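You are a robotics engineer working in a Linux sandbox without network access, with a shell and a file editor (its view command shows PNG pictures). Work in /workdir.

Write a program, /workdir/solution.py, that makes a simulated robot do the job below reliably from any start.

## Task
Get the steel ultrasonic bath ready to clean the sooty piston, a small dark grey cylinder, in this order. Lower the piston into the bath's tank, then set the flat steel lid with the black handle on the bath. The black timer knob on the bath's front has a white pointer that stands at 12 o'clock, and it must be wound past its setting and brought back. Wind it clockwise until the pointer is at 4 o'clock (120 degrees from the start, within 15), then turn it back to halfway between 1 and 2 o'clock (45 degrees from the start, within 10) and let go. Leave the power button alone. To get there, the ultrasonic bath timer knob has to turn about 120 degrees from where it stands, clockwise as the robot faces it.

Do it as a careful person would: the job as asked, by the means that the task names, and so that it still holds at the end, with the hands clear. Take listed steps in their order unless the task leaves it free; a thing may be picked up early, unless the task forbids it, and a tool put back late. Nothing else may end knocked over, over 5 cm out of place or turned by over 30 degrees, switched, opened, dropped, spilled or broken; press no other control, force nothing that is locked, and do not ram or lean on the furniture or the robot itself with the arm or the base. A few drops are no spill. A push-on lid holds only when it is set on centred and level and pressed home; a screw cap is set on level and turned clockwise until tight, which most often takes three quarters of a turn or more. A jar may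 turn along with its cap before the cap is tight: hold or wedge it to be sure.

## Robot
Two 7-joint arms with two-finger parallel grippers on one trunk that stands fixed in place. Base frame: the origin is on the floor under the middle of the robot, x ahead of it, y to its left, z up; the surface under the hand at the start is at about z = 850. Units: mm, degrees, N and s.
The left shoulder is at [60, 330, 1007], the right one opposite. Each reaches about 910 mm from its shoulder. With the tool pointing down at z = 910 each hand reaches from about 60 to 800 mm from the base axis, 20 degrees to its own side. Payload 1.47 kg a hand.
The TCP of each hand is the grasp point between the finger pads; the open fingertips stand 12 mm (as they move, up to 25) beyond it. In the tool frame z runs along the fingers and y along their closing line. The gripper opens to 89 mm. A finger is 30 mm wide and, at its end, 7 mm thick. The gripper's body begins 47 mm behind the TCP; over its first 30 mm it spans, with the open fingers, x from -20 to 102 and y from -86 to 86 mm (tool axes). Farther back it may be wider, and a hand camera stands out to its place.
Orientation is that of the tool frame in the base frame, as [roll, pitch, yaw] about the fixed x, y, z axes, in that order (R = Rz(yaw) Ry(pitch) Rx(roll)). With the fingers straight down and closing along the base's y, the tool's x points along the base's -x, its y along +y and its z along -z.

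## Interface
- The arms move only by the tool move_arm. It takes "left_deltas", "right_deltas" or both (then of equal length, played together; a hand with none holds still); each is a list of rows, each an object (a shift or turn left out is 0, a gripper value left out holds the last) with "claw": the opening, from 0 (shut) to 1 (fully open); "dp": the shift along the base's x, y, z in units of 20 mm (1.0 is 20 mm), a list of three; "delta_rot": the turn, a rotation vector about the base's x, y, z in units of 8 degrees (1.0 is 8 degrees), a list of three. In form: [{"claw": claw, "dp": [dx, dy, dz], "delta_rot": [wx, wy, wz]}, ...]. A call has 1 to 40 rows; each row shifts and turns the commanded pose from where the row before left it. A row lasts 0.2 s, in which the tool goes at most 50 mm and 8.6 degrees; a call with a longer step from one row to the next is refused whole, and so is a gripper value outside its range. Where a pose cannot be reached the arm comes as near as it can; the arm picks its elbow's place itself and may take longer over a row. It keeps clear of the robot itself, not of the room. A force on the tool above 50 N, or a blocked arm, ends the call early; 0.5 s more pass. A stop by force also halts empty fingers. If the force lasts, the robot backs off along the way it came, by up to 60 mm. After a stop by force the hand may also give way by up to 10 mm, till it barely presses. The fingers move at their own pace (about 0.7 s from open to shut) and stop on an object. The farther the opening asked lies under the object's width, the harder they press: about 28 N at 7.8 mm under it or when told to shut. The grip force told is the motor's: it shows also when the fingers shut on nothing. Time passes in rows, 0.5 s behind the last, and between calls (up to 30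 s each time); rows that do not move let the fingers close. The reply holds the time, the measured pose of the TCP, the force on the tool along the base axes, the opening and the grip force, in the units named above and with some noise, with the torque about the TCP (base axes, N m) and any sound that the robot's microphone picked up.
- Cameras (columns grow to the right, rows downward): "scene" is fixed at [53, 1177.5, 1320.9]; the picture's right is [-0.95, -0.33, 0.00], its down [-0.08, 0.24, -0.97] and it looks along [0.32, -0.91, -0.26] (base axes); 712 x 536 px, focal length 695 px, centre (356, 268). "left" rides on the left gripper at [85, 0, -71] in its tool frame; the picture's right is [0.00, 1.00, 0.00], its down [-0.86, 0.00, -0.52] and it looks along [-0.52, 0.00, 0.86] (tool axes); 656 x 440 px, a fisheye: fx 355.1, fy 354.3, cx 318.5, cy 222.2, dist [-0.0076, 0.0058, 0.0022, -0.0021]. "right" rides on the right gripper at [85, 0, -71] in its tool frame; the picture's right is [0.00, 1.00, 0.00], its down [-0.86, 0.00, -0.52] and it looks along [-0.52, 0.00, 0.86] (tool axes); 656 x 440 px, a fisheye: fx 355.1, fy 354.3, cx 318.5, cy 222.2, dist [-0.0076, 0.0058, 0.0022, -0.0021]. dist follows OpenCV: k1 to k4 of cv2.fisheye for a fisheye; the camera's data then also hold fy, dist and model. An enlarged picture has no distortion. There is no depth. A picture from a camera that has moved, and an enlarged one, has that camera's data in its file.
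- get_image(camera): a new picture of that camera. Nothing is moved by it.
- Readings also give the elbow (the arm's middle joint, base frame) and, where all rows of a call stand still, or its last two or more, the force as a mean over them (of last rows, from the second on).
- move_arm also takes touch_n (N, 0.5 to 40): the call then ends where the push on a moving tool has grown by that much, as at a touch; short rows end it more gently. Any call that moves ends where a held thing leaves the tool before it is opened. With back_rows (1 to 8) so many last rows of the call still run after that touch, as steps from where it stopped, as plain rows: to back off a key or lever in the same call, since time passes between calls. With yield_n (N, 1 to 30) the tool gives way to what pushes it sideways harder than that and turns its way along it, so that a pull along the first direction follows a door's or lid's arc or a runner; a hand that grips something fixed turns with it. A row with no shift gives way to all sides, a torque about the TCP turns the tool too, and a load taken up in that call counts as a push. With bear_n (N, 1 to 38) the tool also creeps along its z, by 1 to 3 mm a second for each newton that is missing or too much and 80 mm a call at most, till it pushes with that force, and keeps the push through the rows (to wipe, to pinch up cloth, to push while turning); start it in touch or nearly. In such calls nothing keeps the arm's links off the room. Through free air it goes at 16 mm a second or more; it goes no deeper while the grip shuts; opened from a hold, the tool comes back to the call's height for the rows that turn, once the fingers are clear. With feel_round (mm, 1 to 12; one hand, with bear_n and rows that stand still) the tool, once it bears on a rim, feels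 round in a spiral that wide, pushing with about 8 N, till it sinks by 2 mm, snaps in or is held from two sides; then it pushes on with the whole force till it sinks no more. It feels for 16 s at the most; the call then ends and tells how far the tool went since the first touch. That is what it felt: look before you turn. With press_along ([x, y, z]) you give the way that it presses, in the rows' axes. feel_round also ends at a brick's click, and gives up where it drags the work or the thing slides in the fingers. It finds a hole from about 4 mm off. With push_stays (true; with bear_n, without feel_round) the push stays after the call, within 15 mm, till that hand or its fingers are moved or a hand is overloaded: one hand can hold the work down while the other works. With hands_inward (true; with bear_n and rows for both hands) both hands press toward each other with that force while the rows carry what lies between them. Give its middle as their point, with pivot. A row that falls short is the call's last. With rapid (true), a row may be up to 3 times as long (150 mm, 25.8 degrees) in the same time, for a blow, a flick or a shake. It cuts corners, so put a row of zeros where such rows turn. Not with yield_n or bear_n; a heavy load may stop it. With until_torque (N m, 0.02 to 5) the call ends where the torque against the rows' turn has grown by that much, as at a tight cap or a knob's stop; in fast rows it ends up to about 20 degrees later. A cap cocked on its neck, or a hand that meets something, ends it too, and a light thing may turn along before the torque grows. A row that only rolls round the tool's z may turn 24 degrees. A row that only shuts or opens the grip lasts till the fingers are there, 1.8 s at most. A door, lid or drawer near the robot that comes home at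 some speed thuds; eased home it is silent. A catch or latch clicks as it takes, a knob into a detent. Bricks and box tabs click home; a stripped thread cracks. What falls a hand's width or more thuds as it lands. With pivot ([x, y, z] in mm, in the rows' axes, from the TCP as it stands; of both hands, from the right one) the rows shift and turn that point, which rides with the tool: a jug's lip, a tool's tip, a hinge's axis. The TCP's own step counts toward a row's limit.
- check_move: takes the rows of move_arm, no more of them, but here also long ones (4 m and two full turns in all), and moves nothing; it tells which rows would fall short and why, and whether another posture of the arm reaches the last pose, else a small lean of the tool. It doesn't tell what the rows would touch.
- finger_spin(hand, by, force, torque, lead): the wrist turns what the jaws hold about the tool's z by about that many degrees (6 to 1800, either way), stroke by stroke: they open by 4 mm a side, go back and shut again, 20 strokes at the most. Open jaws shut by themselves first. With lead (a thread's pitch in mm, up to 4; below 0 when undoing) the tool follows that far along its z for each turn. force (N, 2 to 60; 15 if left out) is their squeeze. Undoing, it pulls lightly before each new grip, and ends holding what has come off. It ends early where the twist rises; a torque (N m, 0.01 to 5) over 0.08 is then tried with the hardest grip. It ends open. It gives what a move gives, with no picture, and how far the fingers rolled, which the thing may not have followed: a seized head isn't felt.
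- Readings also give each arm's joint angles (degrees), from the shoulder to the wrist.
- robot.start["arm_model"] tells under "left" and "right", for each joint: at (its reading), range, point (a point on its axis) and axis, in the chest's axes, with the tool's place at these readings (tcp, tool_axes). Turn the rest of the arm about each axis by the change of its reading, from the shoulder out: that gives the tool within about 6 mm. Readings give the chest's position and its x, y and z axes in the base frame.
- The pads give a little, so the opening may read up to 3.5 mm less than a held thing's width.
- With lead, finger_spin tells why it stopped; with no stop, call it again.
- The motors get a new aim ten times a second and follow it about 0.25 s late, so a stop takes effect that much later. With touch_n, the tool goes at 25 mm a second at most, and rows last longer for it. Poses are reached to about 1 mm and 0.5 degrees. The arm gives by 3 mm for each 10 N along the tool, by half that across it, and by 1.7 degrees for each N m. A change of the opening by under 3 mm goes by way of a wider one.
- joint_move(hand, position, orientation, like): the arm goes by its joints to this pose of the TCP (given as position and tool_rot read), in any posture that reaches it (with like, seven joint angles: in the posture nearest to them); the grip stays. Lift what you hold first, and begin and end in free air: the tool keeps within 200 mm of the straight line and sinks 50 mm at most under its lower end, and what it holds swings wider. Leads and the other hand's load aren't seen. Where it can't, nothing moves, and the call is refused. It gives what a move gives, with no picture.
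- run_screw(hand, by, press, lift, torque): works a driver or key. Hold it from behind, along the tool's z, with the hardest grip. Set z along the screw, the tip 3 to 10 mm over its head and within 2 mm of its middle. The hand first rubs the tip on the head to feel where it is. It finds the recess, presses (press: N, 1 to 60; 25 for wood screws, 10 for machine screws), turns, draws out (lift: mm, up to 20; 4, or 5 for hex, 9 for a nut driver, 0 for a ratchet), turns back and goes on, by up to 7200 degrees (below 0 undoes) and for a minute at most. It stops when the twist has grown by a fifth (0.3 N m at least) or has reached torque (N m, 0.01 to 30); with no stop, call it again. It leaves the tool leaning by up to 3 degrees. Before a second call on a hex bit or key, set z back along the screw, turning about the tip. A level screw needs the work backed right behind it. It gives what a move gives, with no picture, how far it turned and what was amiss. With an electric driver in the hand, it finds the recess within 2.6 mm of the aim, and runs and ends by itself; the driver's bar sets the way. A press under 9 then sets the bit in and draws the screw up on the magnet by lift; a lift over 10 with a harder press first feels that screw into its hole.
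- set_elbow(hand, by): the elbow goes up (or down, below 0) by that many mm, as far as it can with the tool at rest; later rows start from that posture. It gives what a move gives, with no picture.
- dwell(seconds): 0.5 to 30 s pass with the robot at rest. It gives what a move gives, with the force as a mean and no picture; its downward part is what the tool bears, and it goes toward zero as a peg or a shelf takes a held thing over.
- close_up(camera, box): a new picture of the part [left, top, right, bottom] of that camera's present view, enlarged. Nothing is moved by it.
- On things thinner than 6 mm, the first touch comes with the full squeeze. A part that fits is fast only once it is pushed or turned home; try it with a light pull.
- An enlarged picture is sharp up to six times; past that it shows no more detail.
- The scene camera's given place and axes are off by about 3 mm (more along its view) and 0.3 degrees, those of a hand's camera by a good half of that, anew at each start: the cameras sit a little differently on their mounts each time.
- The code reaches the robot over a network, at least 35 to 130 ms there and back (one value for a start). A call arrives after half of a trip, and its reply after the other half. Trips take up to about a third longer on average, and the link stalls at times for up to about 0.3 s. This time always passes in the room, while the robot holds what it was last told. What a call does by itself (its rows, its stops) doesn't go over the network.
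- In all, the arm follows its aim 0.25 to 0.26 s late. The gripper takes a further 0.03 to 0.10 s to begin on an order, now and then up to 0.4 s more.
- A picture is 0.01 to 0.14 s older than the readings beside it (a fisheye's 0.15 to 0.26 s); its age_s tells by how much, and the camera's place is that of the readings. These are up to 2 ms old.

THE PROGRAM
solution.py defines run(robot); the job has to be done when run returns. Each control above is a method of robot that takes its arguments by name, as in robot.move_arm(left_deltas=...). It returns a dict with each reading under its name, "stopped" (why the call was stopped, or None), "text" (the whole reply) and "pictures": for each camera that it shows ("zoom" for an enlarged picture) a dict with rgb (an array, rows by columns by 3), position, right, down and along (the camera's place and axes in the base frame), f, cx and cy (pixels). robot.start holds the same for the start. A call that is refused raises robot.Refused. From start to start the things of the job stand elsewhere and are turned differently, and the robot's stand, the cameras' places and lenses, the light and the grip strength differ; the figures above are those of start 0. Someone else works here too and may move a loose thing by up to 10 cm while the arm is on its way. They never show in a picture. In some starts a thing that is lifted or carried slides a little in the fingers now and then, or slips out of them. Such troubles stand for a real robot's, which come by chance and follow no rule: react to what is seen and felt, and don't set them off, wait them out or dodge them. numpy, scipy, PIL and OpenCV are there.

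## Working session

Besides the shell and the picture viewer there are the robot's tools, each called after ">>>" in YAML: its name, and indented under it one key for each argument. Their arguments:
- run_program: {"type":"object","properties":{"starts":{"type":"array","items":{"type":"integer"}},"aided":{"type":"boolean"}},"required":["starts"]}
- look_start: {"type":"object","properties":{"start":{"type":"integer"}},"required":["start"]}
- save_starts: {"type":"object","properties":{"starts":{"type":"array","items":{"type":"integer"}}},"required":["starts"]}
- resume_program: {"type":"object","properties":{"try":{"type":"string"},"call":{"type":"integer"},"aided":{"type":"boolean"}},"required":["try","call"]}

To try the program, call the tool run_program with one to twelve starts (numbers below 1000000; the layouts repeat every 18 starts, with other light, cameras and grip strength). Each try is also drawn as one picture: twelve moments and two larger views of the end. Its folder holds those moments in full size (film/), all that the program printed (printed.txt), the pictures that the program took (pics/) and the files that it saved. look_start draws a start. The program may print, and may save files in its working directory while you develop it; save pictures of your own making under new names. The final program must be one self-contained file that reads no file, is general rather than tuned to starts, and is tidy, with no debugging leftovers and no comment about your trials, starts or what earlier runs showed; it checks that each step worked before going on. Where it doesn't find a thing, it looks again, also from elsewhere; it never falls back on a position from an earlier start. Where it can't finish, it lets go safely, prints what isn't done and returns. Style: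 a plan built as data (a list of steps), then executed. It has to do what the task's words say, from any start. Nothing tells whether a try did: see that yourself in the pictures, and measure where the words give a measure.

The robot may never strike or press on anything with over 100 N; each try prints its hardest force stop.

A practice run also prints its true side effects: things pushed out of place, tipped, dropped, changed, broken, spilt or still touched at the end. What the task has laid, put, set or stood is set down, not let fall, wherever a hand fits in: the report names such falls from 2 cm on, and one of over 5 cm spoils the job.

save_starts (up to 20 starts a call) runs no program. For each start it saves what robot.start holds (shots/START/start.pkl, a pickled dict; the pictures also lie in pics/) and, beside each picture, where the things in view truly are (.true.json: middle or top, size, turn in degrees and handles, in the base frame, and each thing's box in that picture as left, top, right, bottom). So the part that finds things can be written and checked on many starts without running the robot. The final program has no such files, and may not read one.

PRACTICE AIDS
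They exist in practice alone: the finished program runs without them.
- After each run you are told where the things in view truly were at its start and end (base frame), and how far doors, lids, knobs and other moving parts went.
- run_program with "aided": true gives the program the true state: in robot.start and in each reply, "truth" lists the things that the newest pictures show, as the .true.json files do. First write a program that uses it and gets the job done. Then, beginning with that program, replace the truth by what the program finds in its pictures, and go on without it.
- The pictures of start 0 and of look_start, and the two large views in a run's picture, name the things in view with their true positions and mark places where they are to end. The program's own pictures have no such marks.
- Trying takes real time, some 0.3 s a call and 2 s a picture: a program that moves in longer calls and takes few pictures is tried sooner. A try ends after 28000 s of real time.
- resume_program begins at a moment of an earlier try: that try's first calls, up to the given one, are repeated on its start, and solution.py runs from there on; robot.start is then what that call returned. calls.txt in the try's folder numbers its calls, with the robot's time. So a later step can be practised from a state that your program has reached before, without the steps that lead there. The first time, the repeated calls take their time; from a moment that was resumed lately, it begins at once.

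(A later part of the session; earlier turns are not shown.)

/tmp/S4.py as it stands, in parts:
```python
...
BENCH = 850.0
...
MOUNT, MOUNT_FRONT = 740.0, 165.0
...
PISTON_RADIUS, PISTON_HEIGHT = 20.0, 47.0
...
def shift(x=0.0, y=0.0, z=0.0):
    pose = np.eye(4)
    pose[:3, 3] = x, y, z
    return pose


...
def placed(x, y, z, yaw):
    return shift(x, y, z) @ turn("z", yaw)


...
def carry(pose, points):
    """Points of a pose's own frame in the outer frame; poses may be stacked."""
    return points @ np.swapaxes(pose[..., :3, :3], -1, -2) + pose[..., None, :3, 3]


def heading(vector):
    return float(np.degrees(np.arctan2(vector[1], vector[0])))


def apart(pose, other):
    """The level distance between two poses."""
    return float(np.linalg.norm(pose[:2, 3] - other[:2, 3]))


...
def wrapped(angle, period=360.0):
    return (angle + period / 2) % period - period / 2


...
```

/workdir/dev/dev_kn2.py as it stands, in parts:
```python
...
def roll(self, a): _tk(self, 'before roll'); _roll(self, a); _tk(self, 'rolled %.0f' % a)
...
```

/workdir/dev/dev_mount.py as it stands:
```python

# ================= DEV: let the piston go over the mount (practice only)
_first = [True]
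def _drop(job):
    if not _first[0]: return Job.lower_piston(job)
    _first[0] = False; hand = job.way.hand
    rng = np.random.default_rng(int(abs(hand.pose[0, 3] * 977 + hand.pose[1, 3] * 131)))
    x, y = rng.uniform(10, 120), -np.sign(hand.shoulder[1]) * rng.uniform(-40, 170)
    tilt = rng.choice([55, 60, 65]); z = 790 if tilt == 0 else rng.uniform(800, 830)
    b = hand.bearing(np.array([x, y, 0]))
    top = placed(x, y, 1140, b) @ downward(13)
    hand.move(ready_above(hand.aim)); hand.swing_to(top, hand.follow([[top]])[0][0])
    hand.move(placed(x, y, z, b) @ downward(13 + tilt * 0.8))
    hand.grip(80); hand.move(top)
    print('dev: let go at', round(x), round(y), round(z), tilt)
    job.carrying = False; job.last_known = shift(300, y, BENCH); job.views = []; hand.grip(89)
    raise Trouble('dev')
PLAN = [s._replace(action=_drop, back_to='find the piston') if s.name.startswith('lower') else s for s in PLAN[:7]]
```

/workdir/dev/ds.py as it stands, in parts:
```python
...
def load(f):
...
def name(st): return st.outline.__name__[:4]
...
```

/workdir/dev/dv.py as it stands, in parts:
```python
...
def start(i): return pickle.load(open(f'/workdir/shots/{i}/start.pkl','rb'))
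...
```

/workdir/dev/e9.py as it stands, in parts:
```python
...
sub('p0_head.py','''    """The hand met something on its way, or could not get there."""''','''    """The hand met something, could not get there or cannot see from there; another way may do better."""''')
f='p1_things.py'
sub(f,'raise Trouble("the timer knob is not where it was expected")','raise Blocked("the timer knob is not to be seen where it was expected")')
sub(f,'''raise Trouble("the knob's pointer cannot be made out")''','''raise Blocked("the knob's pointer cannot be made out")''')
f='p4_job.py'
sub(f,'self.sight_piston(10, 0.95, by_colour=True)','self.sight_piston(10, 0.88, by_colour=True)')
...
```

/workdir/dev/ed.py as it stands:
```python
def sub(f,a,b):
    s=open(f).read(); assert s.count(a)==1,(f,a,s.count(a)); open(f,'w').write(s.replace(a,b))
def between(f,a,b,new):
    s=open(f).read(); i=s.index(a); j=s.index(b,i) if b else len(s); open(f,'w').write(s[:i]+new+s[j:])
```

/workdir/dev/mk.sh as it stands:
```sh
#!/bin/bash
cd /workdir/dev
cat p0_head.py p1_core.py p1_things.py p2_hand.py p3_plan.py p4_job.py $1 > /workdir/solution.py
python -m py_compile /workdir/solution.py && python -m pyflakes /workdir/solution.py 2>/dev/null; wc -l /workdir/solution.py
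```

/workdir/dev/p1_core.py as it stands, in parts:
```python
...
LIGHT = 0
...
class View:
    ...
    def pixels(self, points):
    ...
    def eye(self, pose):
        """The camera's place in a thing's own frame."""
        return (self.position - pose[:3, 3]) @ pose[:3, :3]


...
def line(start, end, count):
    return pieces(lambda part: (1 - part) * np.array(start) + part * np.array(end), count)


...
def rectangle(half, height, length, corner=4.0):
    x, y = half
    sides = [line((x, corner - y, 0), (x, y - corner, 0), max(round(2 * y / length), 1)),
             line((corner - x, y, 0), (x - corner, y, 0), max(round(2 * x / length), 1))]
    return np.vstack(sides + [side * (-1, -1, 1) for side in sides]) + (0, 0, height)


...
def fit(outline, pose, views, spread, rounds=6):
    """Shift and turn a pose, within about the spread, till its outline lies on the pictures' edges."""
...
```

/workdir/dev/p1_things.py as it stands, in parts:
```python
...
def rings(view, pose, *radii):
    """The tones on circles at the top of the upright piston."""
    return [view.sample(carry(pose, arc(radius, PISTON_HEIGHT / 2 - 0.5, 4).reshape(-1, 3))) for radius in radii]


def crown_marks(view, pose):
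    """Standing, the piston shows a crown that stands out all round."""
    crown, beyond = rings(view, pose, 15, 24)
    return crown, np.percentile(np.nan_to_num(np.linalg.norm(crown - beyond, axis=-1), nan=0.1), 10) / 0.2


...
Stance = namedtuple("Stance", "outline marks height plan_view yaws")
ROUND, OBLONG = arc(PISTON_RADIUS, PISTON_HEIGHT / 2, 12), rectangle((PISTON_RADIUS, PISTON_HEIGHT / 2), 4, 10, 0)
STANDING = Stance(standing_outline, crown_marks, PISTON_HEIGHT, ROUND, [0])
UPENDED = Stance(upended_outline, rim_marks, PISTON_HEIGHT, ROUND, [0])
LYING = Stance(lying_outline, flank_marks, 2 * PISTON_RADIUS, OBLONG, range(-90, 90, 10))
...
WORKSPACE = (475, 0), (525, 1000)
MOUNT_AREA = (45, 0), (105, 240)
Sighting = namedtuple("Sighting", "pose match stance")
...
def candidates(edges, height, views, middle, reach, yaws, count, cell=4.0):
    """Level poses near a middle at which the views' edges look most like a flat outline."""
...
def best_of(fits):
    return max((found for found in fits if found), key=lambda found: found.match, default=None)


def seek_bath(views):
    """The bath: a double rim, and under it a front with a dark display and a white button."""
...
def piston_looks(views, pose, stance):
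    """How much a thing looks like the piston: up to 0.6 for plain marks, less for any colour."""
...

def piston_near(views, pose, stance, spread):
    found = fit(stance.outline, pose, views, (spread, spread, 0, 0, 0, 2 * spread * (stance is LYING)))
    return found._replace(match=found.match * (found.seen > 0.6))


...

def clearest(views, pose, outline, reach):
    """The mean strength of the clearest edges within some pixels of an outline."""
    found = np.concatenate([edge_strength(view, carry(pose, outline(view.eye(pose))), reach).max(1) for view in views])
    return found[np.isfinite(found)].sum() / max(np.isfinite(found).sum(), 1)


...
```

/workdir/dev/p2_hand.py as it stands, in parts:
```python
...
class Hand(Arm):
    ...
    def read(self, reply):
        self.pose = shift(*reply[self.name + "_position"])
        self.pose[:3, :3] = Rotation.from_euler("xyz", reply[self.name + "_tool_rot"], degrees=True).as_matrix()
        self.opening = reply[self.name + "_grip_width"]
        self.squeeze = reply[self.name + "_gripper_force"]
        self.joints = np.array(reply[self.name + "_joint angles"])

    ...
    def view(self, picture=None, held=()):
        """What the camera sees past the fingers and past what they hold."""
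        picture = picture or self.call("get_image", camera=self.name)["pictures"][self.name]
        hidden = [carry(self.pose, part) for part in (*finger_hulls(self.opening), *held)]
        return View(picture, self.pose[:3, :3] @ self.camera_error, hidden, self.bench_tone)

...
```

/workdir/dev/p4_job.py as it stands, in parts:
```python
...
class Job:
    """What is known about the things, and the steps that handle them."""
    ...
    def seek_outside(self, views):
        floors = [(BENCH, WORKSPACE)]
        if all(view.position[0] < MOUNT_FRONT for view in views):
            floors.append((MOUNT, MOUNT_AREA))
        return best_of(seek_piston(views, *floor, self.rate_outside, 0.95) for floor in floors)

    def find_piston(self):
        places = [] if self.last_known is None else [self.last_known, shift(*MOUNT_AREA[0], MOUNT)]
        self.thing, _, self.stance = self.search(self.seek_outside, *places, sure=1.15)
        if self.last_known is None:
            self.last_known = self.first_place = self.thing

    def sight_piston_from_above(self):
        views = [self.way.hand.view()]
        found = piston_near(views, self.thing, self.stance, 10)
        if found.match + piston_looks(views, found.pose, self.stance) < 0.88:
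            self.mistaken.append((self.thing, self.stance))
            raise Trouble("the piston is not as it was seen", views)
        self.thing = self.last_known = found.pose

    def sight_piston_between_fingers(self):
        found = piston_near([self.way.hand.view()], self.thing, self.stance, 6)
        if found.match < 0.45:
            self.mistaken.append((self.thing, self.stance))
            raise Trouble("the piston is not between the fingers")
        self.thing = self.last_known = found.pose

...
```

View /tmp/p.png

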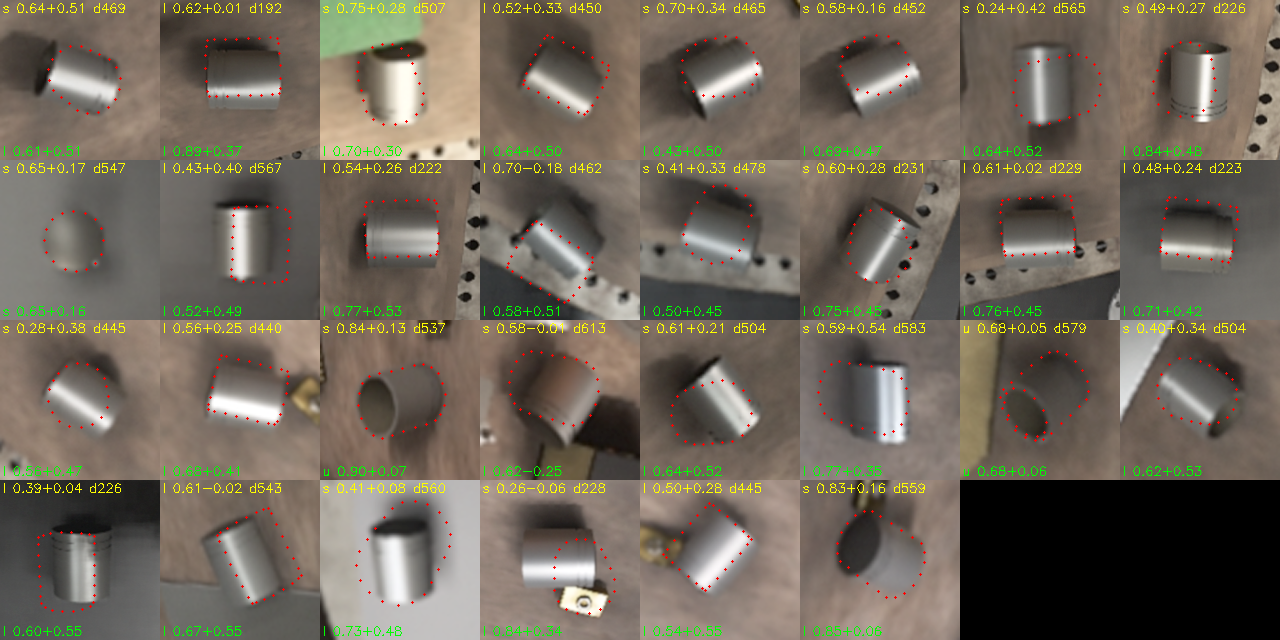

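```bash
cd /workdir/dev && python - <<'EOF'
from ed import *
s=open('p1_things.py').read()
a=s.index("def piston_near("); b=s.index("def clearest(")
s=s[:a]+'''def piston_near(views, pose, stance, spread, rate=piston_looks):
    """The best fit near a pose. A lying piston's gleam may pass for its edge, so that fit begins at three places."""
    lying, sightings = stance is LYING, []
    for aside in (0, -10, 10) if lying else (0,):
        found = fit(stance.outline, pose @ shift(aside), views, (spread, spread, 0, 0, 0, 2 * spread * lying))
        match = found.match * found.seen * (found.seen > 0.6) + rate(views, found.pose, stance)
        sightings.append(Sighting(found.pose, match, stance))
    return best_of(sightings)


def seek_piston(views, floor, area, rate, least):
    """The piston and its stance on a floor: where the outline's match and a further rating add up best."""
    sightings = []
    for stance in (STANDING, UPENDED, LYING):
        for pose in candidates(stance.plan_view, floor + stance.height / 2, views, *area, stance.yaws, 30, 3.0):
            if rate(views, pose, stance) > -0.3:
                sightings.append(piston_near(views, pose, stance, 8, rate))
    return best_of(sighting for sighting in sightings if sighting.match > least)


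'''+s[b:]
open('p1_things.py','w').write(s)
EOF
cat > t_near.py <<'EOF'
from ds import *
from multiprocessing import Pool
def one(o):
    d=load(o['f']); v=d['view']; p=d['piston']; st=d['stance']; rng=np.random.default_rng(0); out=[]
    take=o['dist']<150; a=3 if take else 7
    for _ in range(3):
        s=p@S.placed(*rng.uniform(-a,a,2),0,rng.uniform(-a,a))
        f=S.piston_near([v],s,st,6 if take else 9); e=np.linalg.inv(p)@f.pose; lk=S.piston_looks([v],f.pose,st)
        out.append((e[0,3],e[1,3],S.heading(e[:,0])*(st is S.LYING),f.match-lk,lk,f.match))
    return out
if __name__=='__main__':
    R=[r for r in pickle.load(open('ds.pkl','rb')) if r['st'] and r['vis']>.5 and r['dist']<620 and '012_' not in r['f']]
    with Pool(2) as p: O=p.map(one,R,4)
    for st in('stan','upen','lyin'):
      for nm,lo,hi in(('take',0,150),('hover',150,330),('far',330,620)):
        for mount in(0,1):
            E=[o for o,r in zip(O,R) if r['st']==st and lo<r['dist']<hi and (r['z']<800)==mount]
            if not E: continue
            E=np.vstack(E); A=np.abs(E[:,:3])
            print(st,nm,'mount'*mount,len(E)//3,f'ok {np.mean((np.hypot(A[:,0],A[:,1])<6)&(A[:,2]<10)):.2f}','err90',np.percentile(A,90,axis=0).round(1),'match',np.percentile(E[:,3],[0,5,50]),'look',np.percentile(E[:,4],[0,5,50]),'sum',np.percentile(E[:,5],[0,5,50]))
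EOF
export OMP_NUM_THREADS=1 OPENBLAS_NUM_THREADS=1; python t_near.py
```

```text
stan take  70 ok 1.00 err90 [2.2 1.9 0. ] match [0.57 0.76 0.85] look [0.26 0.39 0.53] sum [0.9  1.22 1.38]
stan take mount 7 ok 1.00 err90 [2.5 2.3 0. ] match [0.71 0.71 0.86] look [0.11 0.16 0.53] sum [0.83 0.88 1.39]
stan hover  71 ok 1.00 err90 [2.  1.9 0. ] match [0.77 0.79 0.85] look [0.42 0.48 0.54] sum [1.27 1.31 1.38]
stan hover mount 7 ok 1.00 err90 [2.1 2.5 0. ] match [0.77 0.77 0.87] look [0.1  0.13 0.25] sum [0.88 0.95 1.16]
stan far  21 ok 1.00 err90 [2.4 2.4 0. ] match [0.66 0.66 0.85] look [0.45 0.49 0.53] sum [1.18 1.22 1.39]
stan far mount 14 ok 1.00 err90 [2.4 4.2 0. ] match [0.65 0.66 0.86] look [0.15 0.17 0.29] sum [0.8  0.82 1.16]
upen take  7 ok 1.00 err90 [1.7 1.  0. ] match [0.52 0.54 0.8 ] look [0.32 0.33 0.48] sum [0.84 0.87 1.28]
upen hover  9 ok 1.00 err90 [1.3 1.  0. ] match [0.81 0.81 0.86] look [0.45 0.45 0.54] sum [1.3  1.31 1.39]
upen far  25 ok 0.96 err90 [4.2 3.  0. ] match [0.   0.38 0.87] look [-1.   -1.    0.49] sum [-1.   -0.62  1.34]
lyin take  29 ok 0.98 err90 [2.1 2.4 2.3] match [0.2  0.54 0.74] look [-1. -1. -1.] sum [-0.4  -0.36 -0.21]
lyin take mount 10 ok 0.90 err90 [3.5 2.6 2.6] match [0.19 0.27 0.61] look [-1. -1. -1.] sum [-0.49 -0.43 -0.2 ]
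lyin hover  38 ok 0.99 err90 [1.8 2.3 2.2] match [0.51 0.71 0.79] look [-1.    0.31  0.49] sum [-0.29  1.11  1.29]
lyin hover mount 20 ok 0.93 err90 [3.7 2.5 1.9] match [0.   0.48 0.67] look [-1.   -1.    0.51] sum [-1.   -0.42  1.16]
lyin far  67 ok 0.87 err90 [7.4 3.2 4.8] match [0.3  0.53 0.66] look [-1.   -0.48  0.47] sum [-0.48 -0.16  1.12]
lyin far mount 45 ok 0.47 err90 [11.5  2.9  5.1] match [0.   0.45 0.64] look [-1.    0.27  0.47] sum [-1.    0.83  1.1 ]
```

```bash
cd /workdir/dev && python - <<'EOF'
from ed import *
sub('p4_job.py','''        floors = [(BENCH, WORKSPACE)]
        if all(view.position[0] < MOUNT_FRONT for view in views):
            floors.append((MOUNT, MOUNT_AREA))
        return best_of(seek_piston(views, *floor, self.rate_outside, 0.95) for floor in floors)
''','''        floors = (BENCH, WORKSPACE), (MOUNT, MOUNT_AREA)
        return best_of(seek_piston(views, *floor, self.rate_outside, 0.9) for floor in floors)
''')
sub('p4_job.py','''        found = piston_near(views, self.thing, self.stance, 10)
        if found.match + piston_looks(views, found.pose, self.stance) < 0.88:
''','''        found = piston_near(views, self.thing, self.stance, 10, piston_looks)
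        if found.match < 0.85:
''')
sub('p4_job.py','''        found = piston_near([self.way.hand.view()], self.thing, self.stance, 6)
''','''        """Only on the bench: farther down, the bench's edge may hide it from the camera."""
        if self.thing[2, 3] < BENCH:
            return
        found = piston_near([self.way.hand.view()], self.thing, self.stance, 6, lambda *_: 0.0)
''')
sub('p1_things.py','spread, rate=piston_looks):','spread, rate):')
EOF
sed -i 's/6 if take else 9)/6 if take else 9,S.piston_looks)/' t_near.py
cat > t_e2e.py <<'EOF'
from ds import *
from multiprocessing import Pool
import collections, time
def one(r):
    d=load(r['f']); v=d['view']; j=S.Job.__new__(S.Job); j.bath=d['bath']; j.last_known=None; j.mistaken=[]
    t=time.process_time()
    res=[S.seek_piston([v],*fl,j.rate_outside,0.6) for fl in((S.BENCH,S.WORKSPACE),(S.MOUNT,S.MOUNT_AREA))]
    b=S.best_of(res); t=time.process_time()-t
    if not b: return dict(r,lab=None,score=0,t=t)
    lab=0
    if d['piston'] is not None:
        p=d['piston']; ray=lambda q:(q[:3,3]-v.position)/np.linalg.norm(q[:3,3]-v.position)
        if np.linalg.norm(ray(p)-ray(b.pose))*r['dist']<35:
            lab=1 if S.apart(p,b.pose)<16 and b.stance is d['stance'] and abs(p[2,3]-b.pose[2,3])<20 and (b.stance is not S.LYING or abs(S.wrapped(S.heading(p[:,0])-S.heading(b.pose[:,0]),180))<20) else -1
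    return dict(r,lab=lab,score=b.match,pose=b.pose,got=name(b.stance),t=t)
if __name__=='__main__':
    R=[{k:r[k] for k in('f','vis','dist','st','z','hz')} for r in pickle.load(open('cands.pkl','rb')) if '012_' not in r['f']]
    R=[r for i,r in enumerate(R) if (r['vis']>.9 and not(r['st']=='stan' and r['dist']<330 and i%3)) or i%3==0]
    with Pool(2) as p: O=p.map(one,R,4)
    pickle.dump(O,open('e2e.pkl','wb')); c=collections.defaultdict(collections.Counter)
    for o in O:
        k=(o['st'],'mount' if o['z']<800 else 'bench','near' if o['dist']<330 else 'far' if o['dist']<620 else 'vfar') if o['vis']>.9 else 'hidden'
        c[k][{1:'ok',0:'FALSE',-1:'misread'}[o['lab']]+('!' if o['score']>1.0 else '') if o['score']>.85 else 'none']+=1
    for k in sorted(c,key=str): print(k,dict(c[k]))
    print('cpu',np.percentile([o['t'] for o in O],[50,100]),'false',sorted(round(o['score'],2) for o in O if o['lab']==0)[-12:])
EOF
export OMP_NUM_THREADS=1 OPENBLAS_NUM_THREADS=1; python t_e2e.py
```

```text
Still running in the background as job /tmp/bash_jobs.1000/24eb8008661a (pid 11001).
```

```bash
cat /tmp/bash_jobs.1000/24eb8008661a/stdout /tmp/bash_jobs.1000/24eb8008661a/stderr; cd /workdir/dev; cat > t_show2.py <<'EOF'
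from ds import *
from PIL import Image
ST={'stan':S.STANDING,'upen':S.UPENDED,'lyin':S.LYING}; tiles=[]
for r in pickle.load(open('e2e.pkl','rb')):
    bad=r['score']>.85 and r['lab']!=1; miss=r['score']<=.85 and r['vis']>.9 and r['dist']<620
    if not(bad or miss): continue
    d=load(r['f']); v=d['view']; c=r['pose'] if bad else d['piston']; p=v.pixels(c[:3,3]); q0=int(355*60/np.linalg.norm(c[:3,3]-v.position))
    im=cv2.resize(cv2.getRectSubPix(d['pic']['rgb'],(2*q0,2*q0),tuple(map(float,p))),(130,130),interpolation=cv2.INTER_CUBIC); im=(255*(im/255.)**.75).astype(np.uint8)
    if 'pose' in r:
        for q in ((v.pixels(S.carry(r['pose'],ST[r['got']].outline(v.eye(r['pose']))[:,2]))-p)*65/q0+65): cv2.circle(im,tuple(map(int,q)),1,(255,0,0),-1)
        cv2.putText(im,f"{r['got'][0]} {r['score']:.2f} {'M' if r['pose'][2,3]<800 else ''} d{r['dist']:.0f}",(2,12),0,.42,(255,255,0) if bad else (0,255,0),1)
    tiles.append(im)
while len(tiles)%10: tiles.append(np.zeros_like(tiles[0]))
Image.fromarray(np.vstack([np.hstack(tiles[i:i+10]) for i in range(0,len(tiles),10)])).save('/tmp/p.png')
EOF
python t_show2.py
```

```text
('lyin', 'bench', 'far') {'ok!': 45, 'ok': 10, 'misread!': 3, 'none': 4, 'misread': 1}
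('lyin', 'bench', 'near') {'ok!': 35, 'none': 1}
('lyin', 'bench', 'vfar') {'ok!': 2, 'misread!': 1}
('lyin', 'mount', 'far') {'ok!': 31, 'ok': 9, 'misread!': 2, 'none': 2}
('lyin', 'mount', 'near') {'ok!': 17, 'none': 1, 'ok': 1}
('lyin', 'mount', 'vfar') {'ok!': 19, 'misread!': 1, 'none': 1, 'misread': 1}
('stan', 'bench', 'far') {'ok!': 21}
('stan', 'bench', 'near') {'ok!': 12}
('stan', 'bench', 'vfar') {'ok!': 1}
('stan', 'mount', 'far') {'ok!': 8, 'ok': 5, 'none': 1}
('stan', 'mount', 'near') {'ok': 1, 'ok!': 4}
('upen', 'bench', 'far') {'ok!': 20, 'misread': 1, 'none': 1}
('upen', 'bench', 'near') {'ok!': 9}
('upen', 'bench', 'vfar') {'misread!': 1}
hidden {'none': 44, 'FALSE': 2, 'FALSE!': 1}
cpu [ 9.94 20.07] false [np.float64(0.71), np.float64(0.71), np.float64(0.73), np.float64(0.73), np.float64(0.73), np.float64(0.75), np.float64(0.77), np.float64(0.77), np.float64(0.82), np.float64(0.85), np.float64(0.97), np.float64(1.08)]
```

View /tmp/p.png

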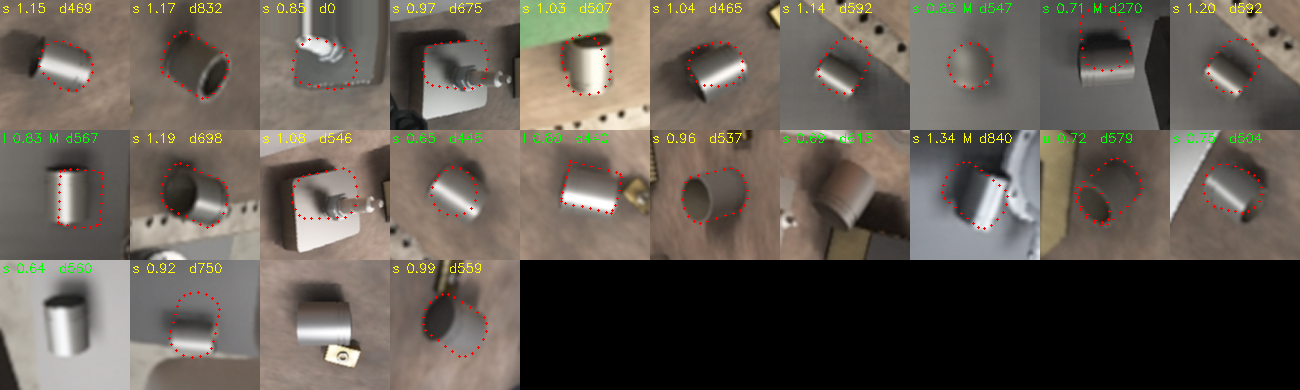

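```bash
cd /workdir/dev && cat > t_stan3.py <<'EOF'
from ds import *
R,O=pickle.load(open('rated.pkl','rb')); rows=[]
E={r['f']:r for r in pickle.load(open('e2e.pkl','rb'))}
for r,o in zip(R,O):
    cs=[c for c in o if c['st']=='stan' and c['score']>.8]
    e=E.get(r['f'])
    if e and e.get('got')=='stan' and e['lab']!=1 and e['score']>.8: cs.append(dict(pose=e['pose'],lab=e['lab'],score=e['score']))
    if not cs: continue
    v=load(r['f'])['view']
    for c in cs:
        if c['lab']==-1 and r['st']=='stan': continue
        a,b=(x[:,0] for x in S.rings(v,c['pose'],15,9))
        d2=lambda a:np.abs(a-(np.roll(a,1)+np.roll(a,-1))/2).mean()
        h=lambda a:np.sqrt((np.abs(np.fft.rfft(a)[2:]/10)**2).sum()/2)
        h1=lambda a:np.abs(np.fft.rfft(a)[1]/10)
        rows.append((c['lab'],c['score'],d2(a),d2(b),h(a),h(b),h(a)/(h1(a)+.1),h(b)/(h1(b)+.1)))
rows=np.array(rows)
for lab in(1,-1,0):
    s=rows[rows[:,0]==lab]; print(lab,len(s)); print(np.nanpercentile(s[:,1:],[3,10,25,50,75,90,97],axis=0).T.round(3))
EOF
python t_stan3.py
```

```text
1 74
[[0.89 1.08 1.3  1.38 1.42 1.46 1.49]
 [0.01 0.02 0.03 0.03 0.04 0.04 0.05]
 [0.01 0.01 0.01 0.02 0.02 0.02 0.03]
 [0.03 0.06 0.08 0.1  0.13 0.21 0.25]
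 [0.01 0.02 0.03 0.04 0.06 0.12 0.17]
 [0.11 0.12 0.16 0.2  0.23 0.47 0.74]
 [0.05 0.06 0.07 0.1  0.13 0.29 0.52]]
-1 113
[[0.81 0.82 0.86 0.96 1.07 1.2  1.31]
 [0.02 0.05 0.06 0.09 0.11 0.13 0.17]
 [0.01 0.02 0.03 0.04 0.05 0.06 0.07]
 [0.06 0.1  0.15 0.25 0.32 0.4  0.46]
 [0.02 0.04 0.08 0.11 0.17 0.23 0.26]
 [0.1  0.14 0.2  0.31 0.66 1.06 2.26]
 [0.07 0.08 0.12 0.18 0.33 0.47 0.72]]
0 49
[[0.8  0.81 0.82 0.85 0.89 0.95 1.04]
 [0.03 0.06 0.07 0.08 0.1  0.11 0.12]
 [0.01 0.01 0.02 0.04 0.05 0.07 0.07]
 [0.09 0.14 0.17 0.21 0.27 0.29 0.32]
 [0.03 0.04 0.07 0.15 0.21 0.22 0.23]
 [0.22 0.26 0.34 0.46 0.73 1.   1.32]
 [0.1  0.16 0.28 0.39 0.44 0.55 0.78]]
```

```bash
cd /workdir/dev && python - <<'EOF'
from ed import *
sub('p1_things.py','''    """Standing, the piston shows a crown that stands out all round."""
    crown, beyond = rings(view, pose, 15, 24)
    return crown, np.percentile(np.nan_to_num(np.linalg.norm(crown - beyond, axis=-1), nan=0.1), 10) / 0.2
''','''    """Standing, the piston shows a smooth crown that stands out all round."""
    crown, beyond = rings(view, pose, 15, 24)
    step = np.percentile(np.nan_to_num(np.linalg.norm(crown - beyond, axis=-1), nan=0.1), 10)
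    roughness = np.abs(np.diff(crown[:, LIGHT], 2)).mean()
    return crown, min(step / 0.2, 1) * min(2 - roughness / 0.1, 1)
''')
sub('p4_job.py','''        views = [self.way.hand.view()]
        found = piston_near(views, self.thing, self.stance, 10, piston_looks)
        if found.match < 0.85:
''','''        """From close by it has to look like the piston, and no other stance may fit it clearly better."""
        views, floor = [self.way.hand.view()], self.thing[2, 3] - self.stance.height / 2
        found = piston_near(views, self.thing, self.stance, 10, piston_looks)
        around = self.thing[:2, 3], (27, 27)
        if found.match < 0.85 or seek_piston(views, floor, around, piston_looks, found.match + 0.12):
''')
EOF
./mk.sh; awk 'length>120' p*.py; ls ../shots/5 ../shots/5/* | head -20
cat > t_first.py <<'EOF'
from ds import *
from multiprocessing import Pool
import time, json
class Rb: pass
def one(dn):
    r=Rb(); r.start=pickle.load(open(dn+'/start.pkl','rb')); t=time.process_time()
    tr={}
    for f in glob.glob(dn+'/**/*.true.json',recursive=True):
        j=json.load(open(f)); j=j['things'] if isinstance(j,dict) and 'things' in j else j
        for x in j: tr[x['name']]=x
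    j=S.Job(r); b=S.seek_bath(j.views)
    j.bath=b.pose if b else S.shift(*tr['ultrasonic bath']['centre'][:2],1030)
    s=j.seek_outside(j.views); p=tr.get('sooty piston')
    return dn.split('/')[-1],bool(b),s and (name(s.stance),round(float(s.match),2),p and round(float(np.linalg.norm(s.pose[:2,3]-p['centre'][:2])),1)),round(time.process_time()-t)
if __name__=='__main__':
    with Pool(2) as p:
        print(*p.map(one,sorted(glob.glob('/workdir/shots/*'))),sep='\n')
EOF
export OMP_NUM_THREADS=1 OPENBLAS_NUM_THREADS=1; python t_first.py
```

```text
1391 /workdir/solution.py
../shots/5/start.pkl

../shots/5:
pics
start.pkl

../shots/5/pics:
000_left.json
000_left.png
000_left.true.json
000_right.json
000_right.png
000_right.true.json
000_scene.json
000_scene.png
000_scene.true.json
('0', True, ('stan', 1.41, 1.7), 14)
('1', True, ('stan', 1.32, 0.6), 12)
('10', True, ('stan', 1.35, 1.0), 11)
('11', True, ('stan', 1.36, 2.1), 13)
('12', True, ('stan', 1.26, 3.4), 10)
('13', True, ('stan', 1.44, 1.7), 14)
('14', True, ('stan', 1.35, 1.0), 10)
('15', True, ('stan', 1.42, 0.9), 13)
('16', True, ('stan', 1.42, 0.6), 21)
('17', True, ('stan', 1.41, 1.7), 9)
('18', True, ('stan', 1.35, 0.9), 17)
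('19', True, ('stan', 1.4, 0.3), 15)
('2', True, ('stan', 1.43, 0.7), 9)
('20', True, ('stan', 1.31, 0.4), 13)
('21', True, ('stan', 1.38, 2.9), 9)
('22', True, ('stan', 1.33, 0.8), 9)
('23', True, ('stan', 1.39, 1.4), 16)
('24', True, ('stan', 1.45, 2.2), 11)
('25', True, ('stan', 1.4, 1.4), 16)
('26', True, ('stan', 1.43, 1.0), 7)
('27', True, ('stan', 1.51, 0.3), 9)
('28', True, ('stan', 1.19, 1.3), 23)
('29', True, ('stan', 1.36, 2.5), 8)
('3', True, ('stan', 1.33, 2.1), 11)
('30', True, ('stan', 1.41, 2.4), 13)
('31', True, ('stan', 1.38, 3.1), 14)
('32', True, ('stan', 1.24, 0.1), 17)
('33', True, ('stan', 1.4, 1.6), 10)
('34', True, ('stan', 1.41, 1.4), 11)
('35', True, ('stan', 1.32, 1.2), 15)
('4', True, ('stan', 1.35, 2.1), 10)
('46', True, ('stan', 1.25, 2.8), 12)
('5', True, ('stan', 1.33, 1.7), 9)
('6', True, ('stan', 1.33, 1.1), 9)
('64', True, ('stan', 1.12, 1.7), 14)
('7', True, ('stan', 1.06, 0.3), 11)
('8', True, ('stan', 1.45, 1.6), 8)
('9', True, ('stan', 1.41, 1.4), 16)
```

```bash
cd /workdir/dev && cat > t_hover.py <<'EOF'
from ds import *
from multiprocessing import Pool
import collections, types, t_e2e
def one(o):
    d=load(o['f']); v=d['view']; p=d['piston']; rng=np.random.default_rng(1); out=[]; floor=p[2,3]-d['stance'].height/2
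    for st in (S.STANDING,S.UPENDED,S.LYING):
        if st is not d['stance'] and o['st']=='stan' and rng.random()<2 and hash(o['f'])%3: continue
        j=S.Job.__new__(S.Job); j.mistaken=[]; j.way=types.SimpleNamespace(hand=types.SimpleNamespace(view=lambda:v)); j.stance=st
        j.thing=p@S.placed(*rng.uniform(-6,6,2),0,rng.uniform(-7,7)); j.thing[2,3]=floor+st.height/2
        try: j.sight_piston_from_above(); r='pass' if S.apart(j.thing,p)<6 else 'pass-off'
        except S.Trouble: r='reject'
        out.append((o['st'],o['z']<800,name(st),r))
    return out
if __name__=='__main__':
    R=[r for r in pickle.load(open('ds.pkl','rb')) if r['st'] and r['vis']>.9 and 150<r['dist']<290 and '012_' not in r['f']]
    with Pool(2) as p:
        c=collections.Counter(sum(p.map(one,R,2),[]))
        for k in sorted(c): print(*k,c[k])
        E=[r for r in pickle.load(open('e2e.pkl','rb')) if r['lab'] in(0,-1) and r['score']>.75]
        O=p.map(t_e2e.one,[{k:r[k] for k in('f','vis','dist','st','z','hz')} for r in E])
        print([(a['lab'],round(float(a['score']),2),b['lab'],round(float(b['score']),2)) for a,b in zip(E,O)])
EOF
export OMP_NUM_THREADS=1 OPENBLAS_NUM_THREADS=1; python t_hover.py
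```

```text
lyin False lyin pass 36
lyin False lyin reject 1
lyin False stan reject 37
lyin False upen reject 37
lyin True lyin pass 17
lyin True lyin reject 2
lyin True stan reject 19
lyin True upen reject 19
stan False lyin reject 19
stan False stan pass 71
stan False upen reject 19
stan True stan pass 7
upen False lyin reject 9
upen False stan reject 9
upen False upen pass 9
[(-1, 1.15, 1, 1.12), (-1, 1.17, -1, 0.97), (0, 0.85, None, 0.0), (0, 0.77, 0, 0.77), (0, 0.97, None, 0.0), (-1, 1.03, 1, 1.0), (-1, 1.04, 1, 0.95), (-1, 1.14, 1, 0.97), (-1, 1.2, 1, 1.12), (-1, 1.19, 1, 1.15), (0, 1.08, None, 0.0), (0, 0.82, 0, 0.73), (-1, 0.96, -1, 0.96), (-1, 1.34, -1, 1.3), (0, 0.75, 0, 0.75), (-1, 0.92, -1, 0.77), (-1, 0.99, -1, 0.99), (0, 0.77, 0, 0.77)]
```

```bash
cd /workdir/dev && cat > t_tmpl.py <<'EOF'
from ds import *
from multiprocessing import Pool
H=S.PISTON_HEIGHT/2
def bands(xs,z,n=4): return np.vstack([S.line((x,-H+2,z),(x,H-2,z),n) for x in xs])
def ob(z): return S.rectangle((20,H),z,10,0)
V={'now':S.OBLONG,'z10':ob(10),'b2':np.vstack([ob(8),bands((-7,7),8)]),'b4':np.vstack([ob(8),bands((-12,-4,4,12),8)]),'b2z12':np.vstack([ob(12),bands((-7,7),12)]),
   'ends2':np.vstack([ob(10),bands((-7,7),10),S.line((-15,H,10),(15,H,10),4),S.line((-15,-H,10),(15,-H,10),4)])}
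def one(o):
    d=load(o['f']); v=d['view']; p=d['piston']; out={}
    area=S.WORKSPACE if p[2,3]>800 else S.MOUNT_AREA
    for k,t in V.items():
        c=S.candidates(t,p[2,3],[v],*area,S.LYING.yaws,30,3.0)
        g=[(i,q) for i,q in enumerate(c) if abs((np.linalg.inv(p)@q)[0,3])<15 and abs((np.linalg.inv(p)@q)[1,3])<9 and abs(S.wrapped(S.heading(p[:,0])-S.heading(q[:,0]),180))<20 and S.piston_looks([v],q,S.LYING)>-.3]
        out[k]=(g[0][0],S.apart(g[0][1],p)) if g else (99,np.nan)
    return out
if __name__=='__main__':
    R=[r for r in pickle.load(open('ds.pkl','rb')) if r['st']=='lyin' and r['vis']>.9 and 150<r['dist']<700 and '012_' not in r['f']]
    with Pool(2) as p: O=p.map(one,R,4)
    for k in V:
        A=np.array([o[k] for o in O]); print(k,len(A),'found',(A[:,0]<99).mean().round(2),'top10',(A[:,0]<10).mean().round(2),'err',np.nanpercentile(A[:,1],[50,90]))
EOF
export OMP_NUM_THREADS=1 OPENBLAS_NUM_THREADS=1; python t_tmpl.py
```

```text
now 175 found 0.92 top10 0.91 err [ 6.  11.4]
z10 175 found 0.94 top10 0.94 err [ 6.08 12.12]
b2 175 found 0.94 top10 0.93 err [ 5.83 11.31]
b4 175 found 0.94 top10 0.94 err [4.47 9.47]
b2z12 175 found 0.94 top10 0.93 err [ 6.32 12.04]
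ends2 175 found 0.95 top10 0.95 err [ 5.1  11.29]
```

```bash
cd /workdir/dev && python - <<'EOF'
from ed import *
sub('p1_things.py','rectangle((PISTON_RADIUS, PISTON_HEIGHT / 2), 4, 10, 0)','rectangle((PISTON_RADIUS, PISTON_HEIGHT / 2), 10, 10, 0)')
sub('p1_things.py','if rate(views, pose, stance) > -0.3:','if rate(views, pose, stance) > -0.4:')
sub('p4_job.py','sure=1.15','sure=1.05')
sub('p4_job.py','found.match < 0.85 or seek','found.match < 0.8 or seek')
EOF
awk 'length>120' p*.py; grep -n "MOUNT_FRONT" p*.py; cat dev_mount.py dev_tail.py > dev_both.py && ./mk.sh dev_both.py
```

```text
p0_head.py:17:MOUNT, MOUNT_FRONT = 740.0, 165.0
p3_plan.py:28:    return MOUNT_FRONT - swept[swept[..., 2] < BENCH + 10, 0].max()
1483 /workdir/solution.py
```

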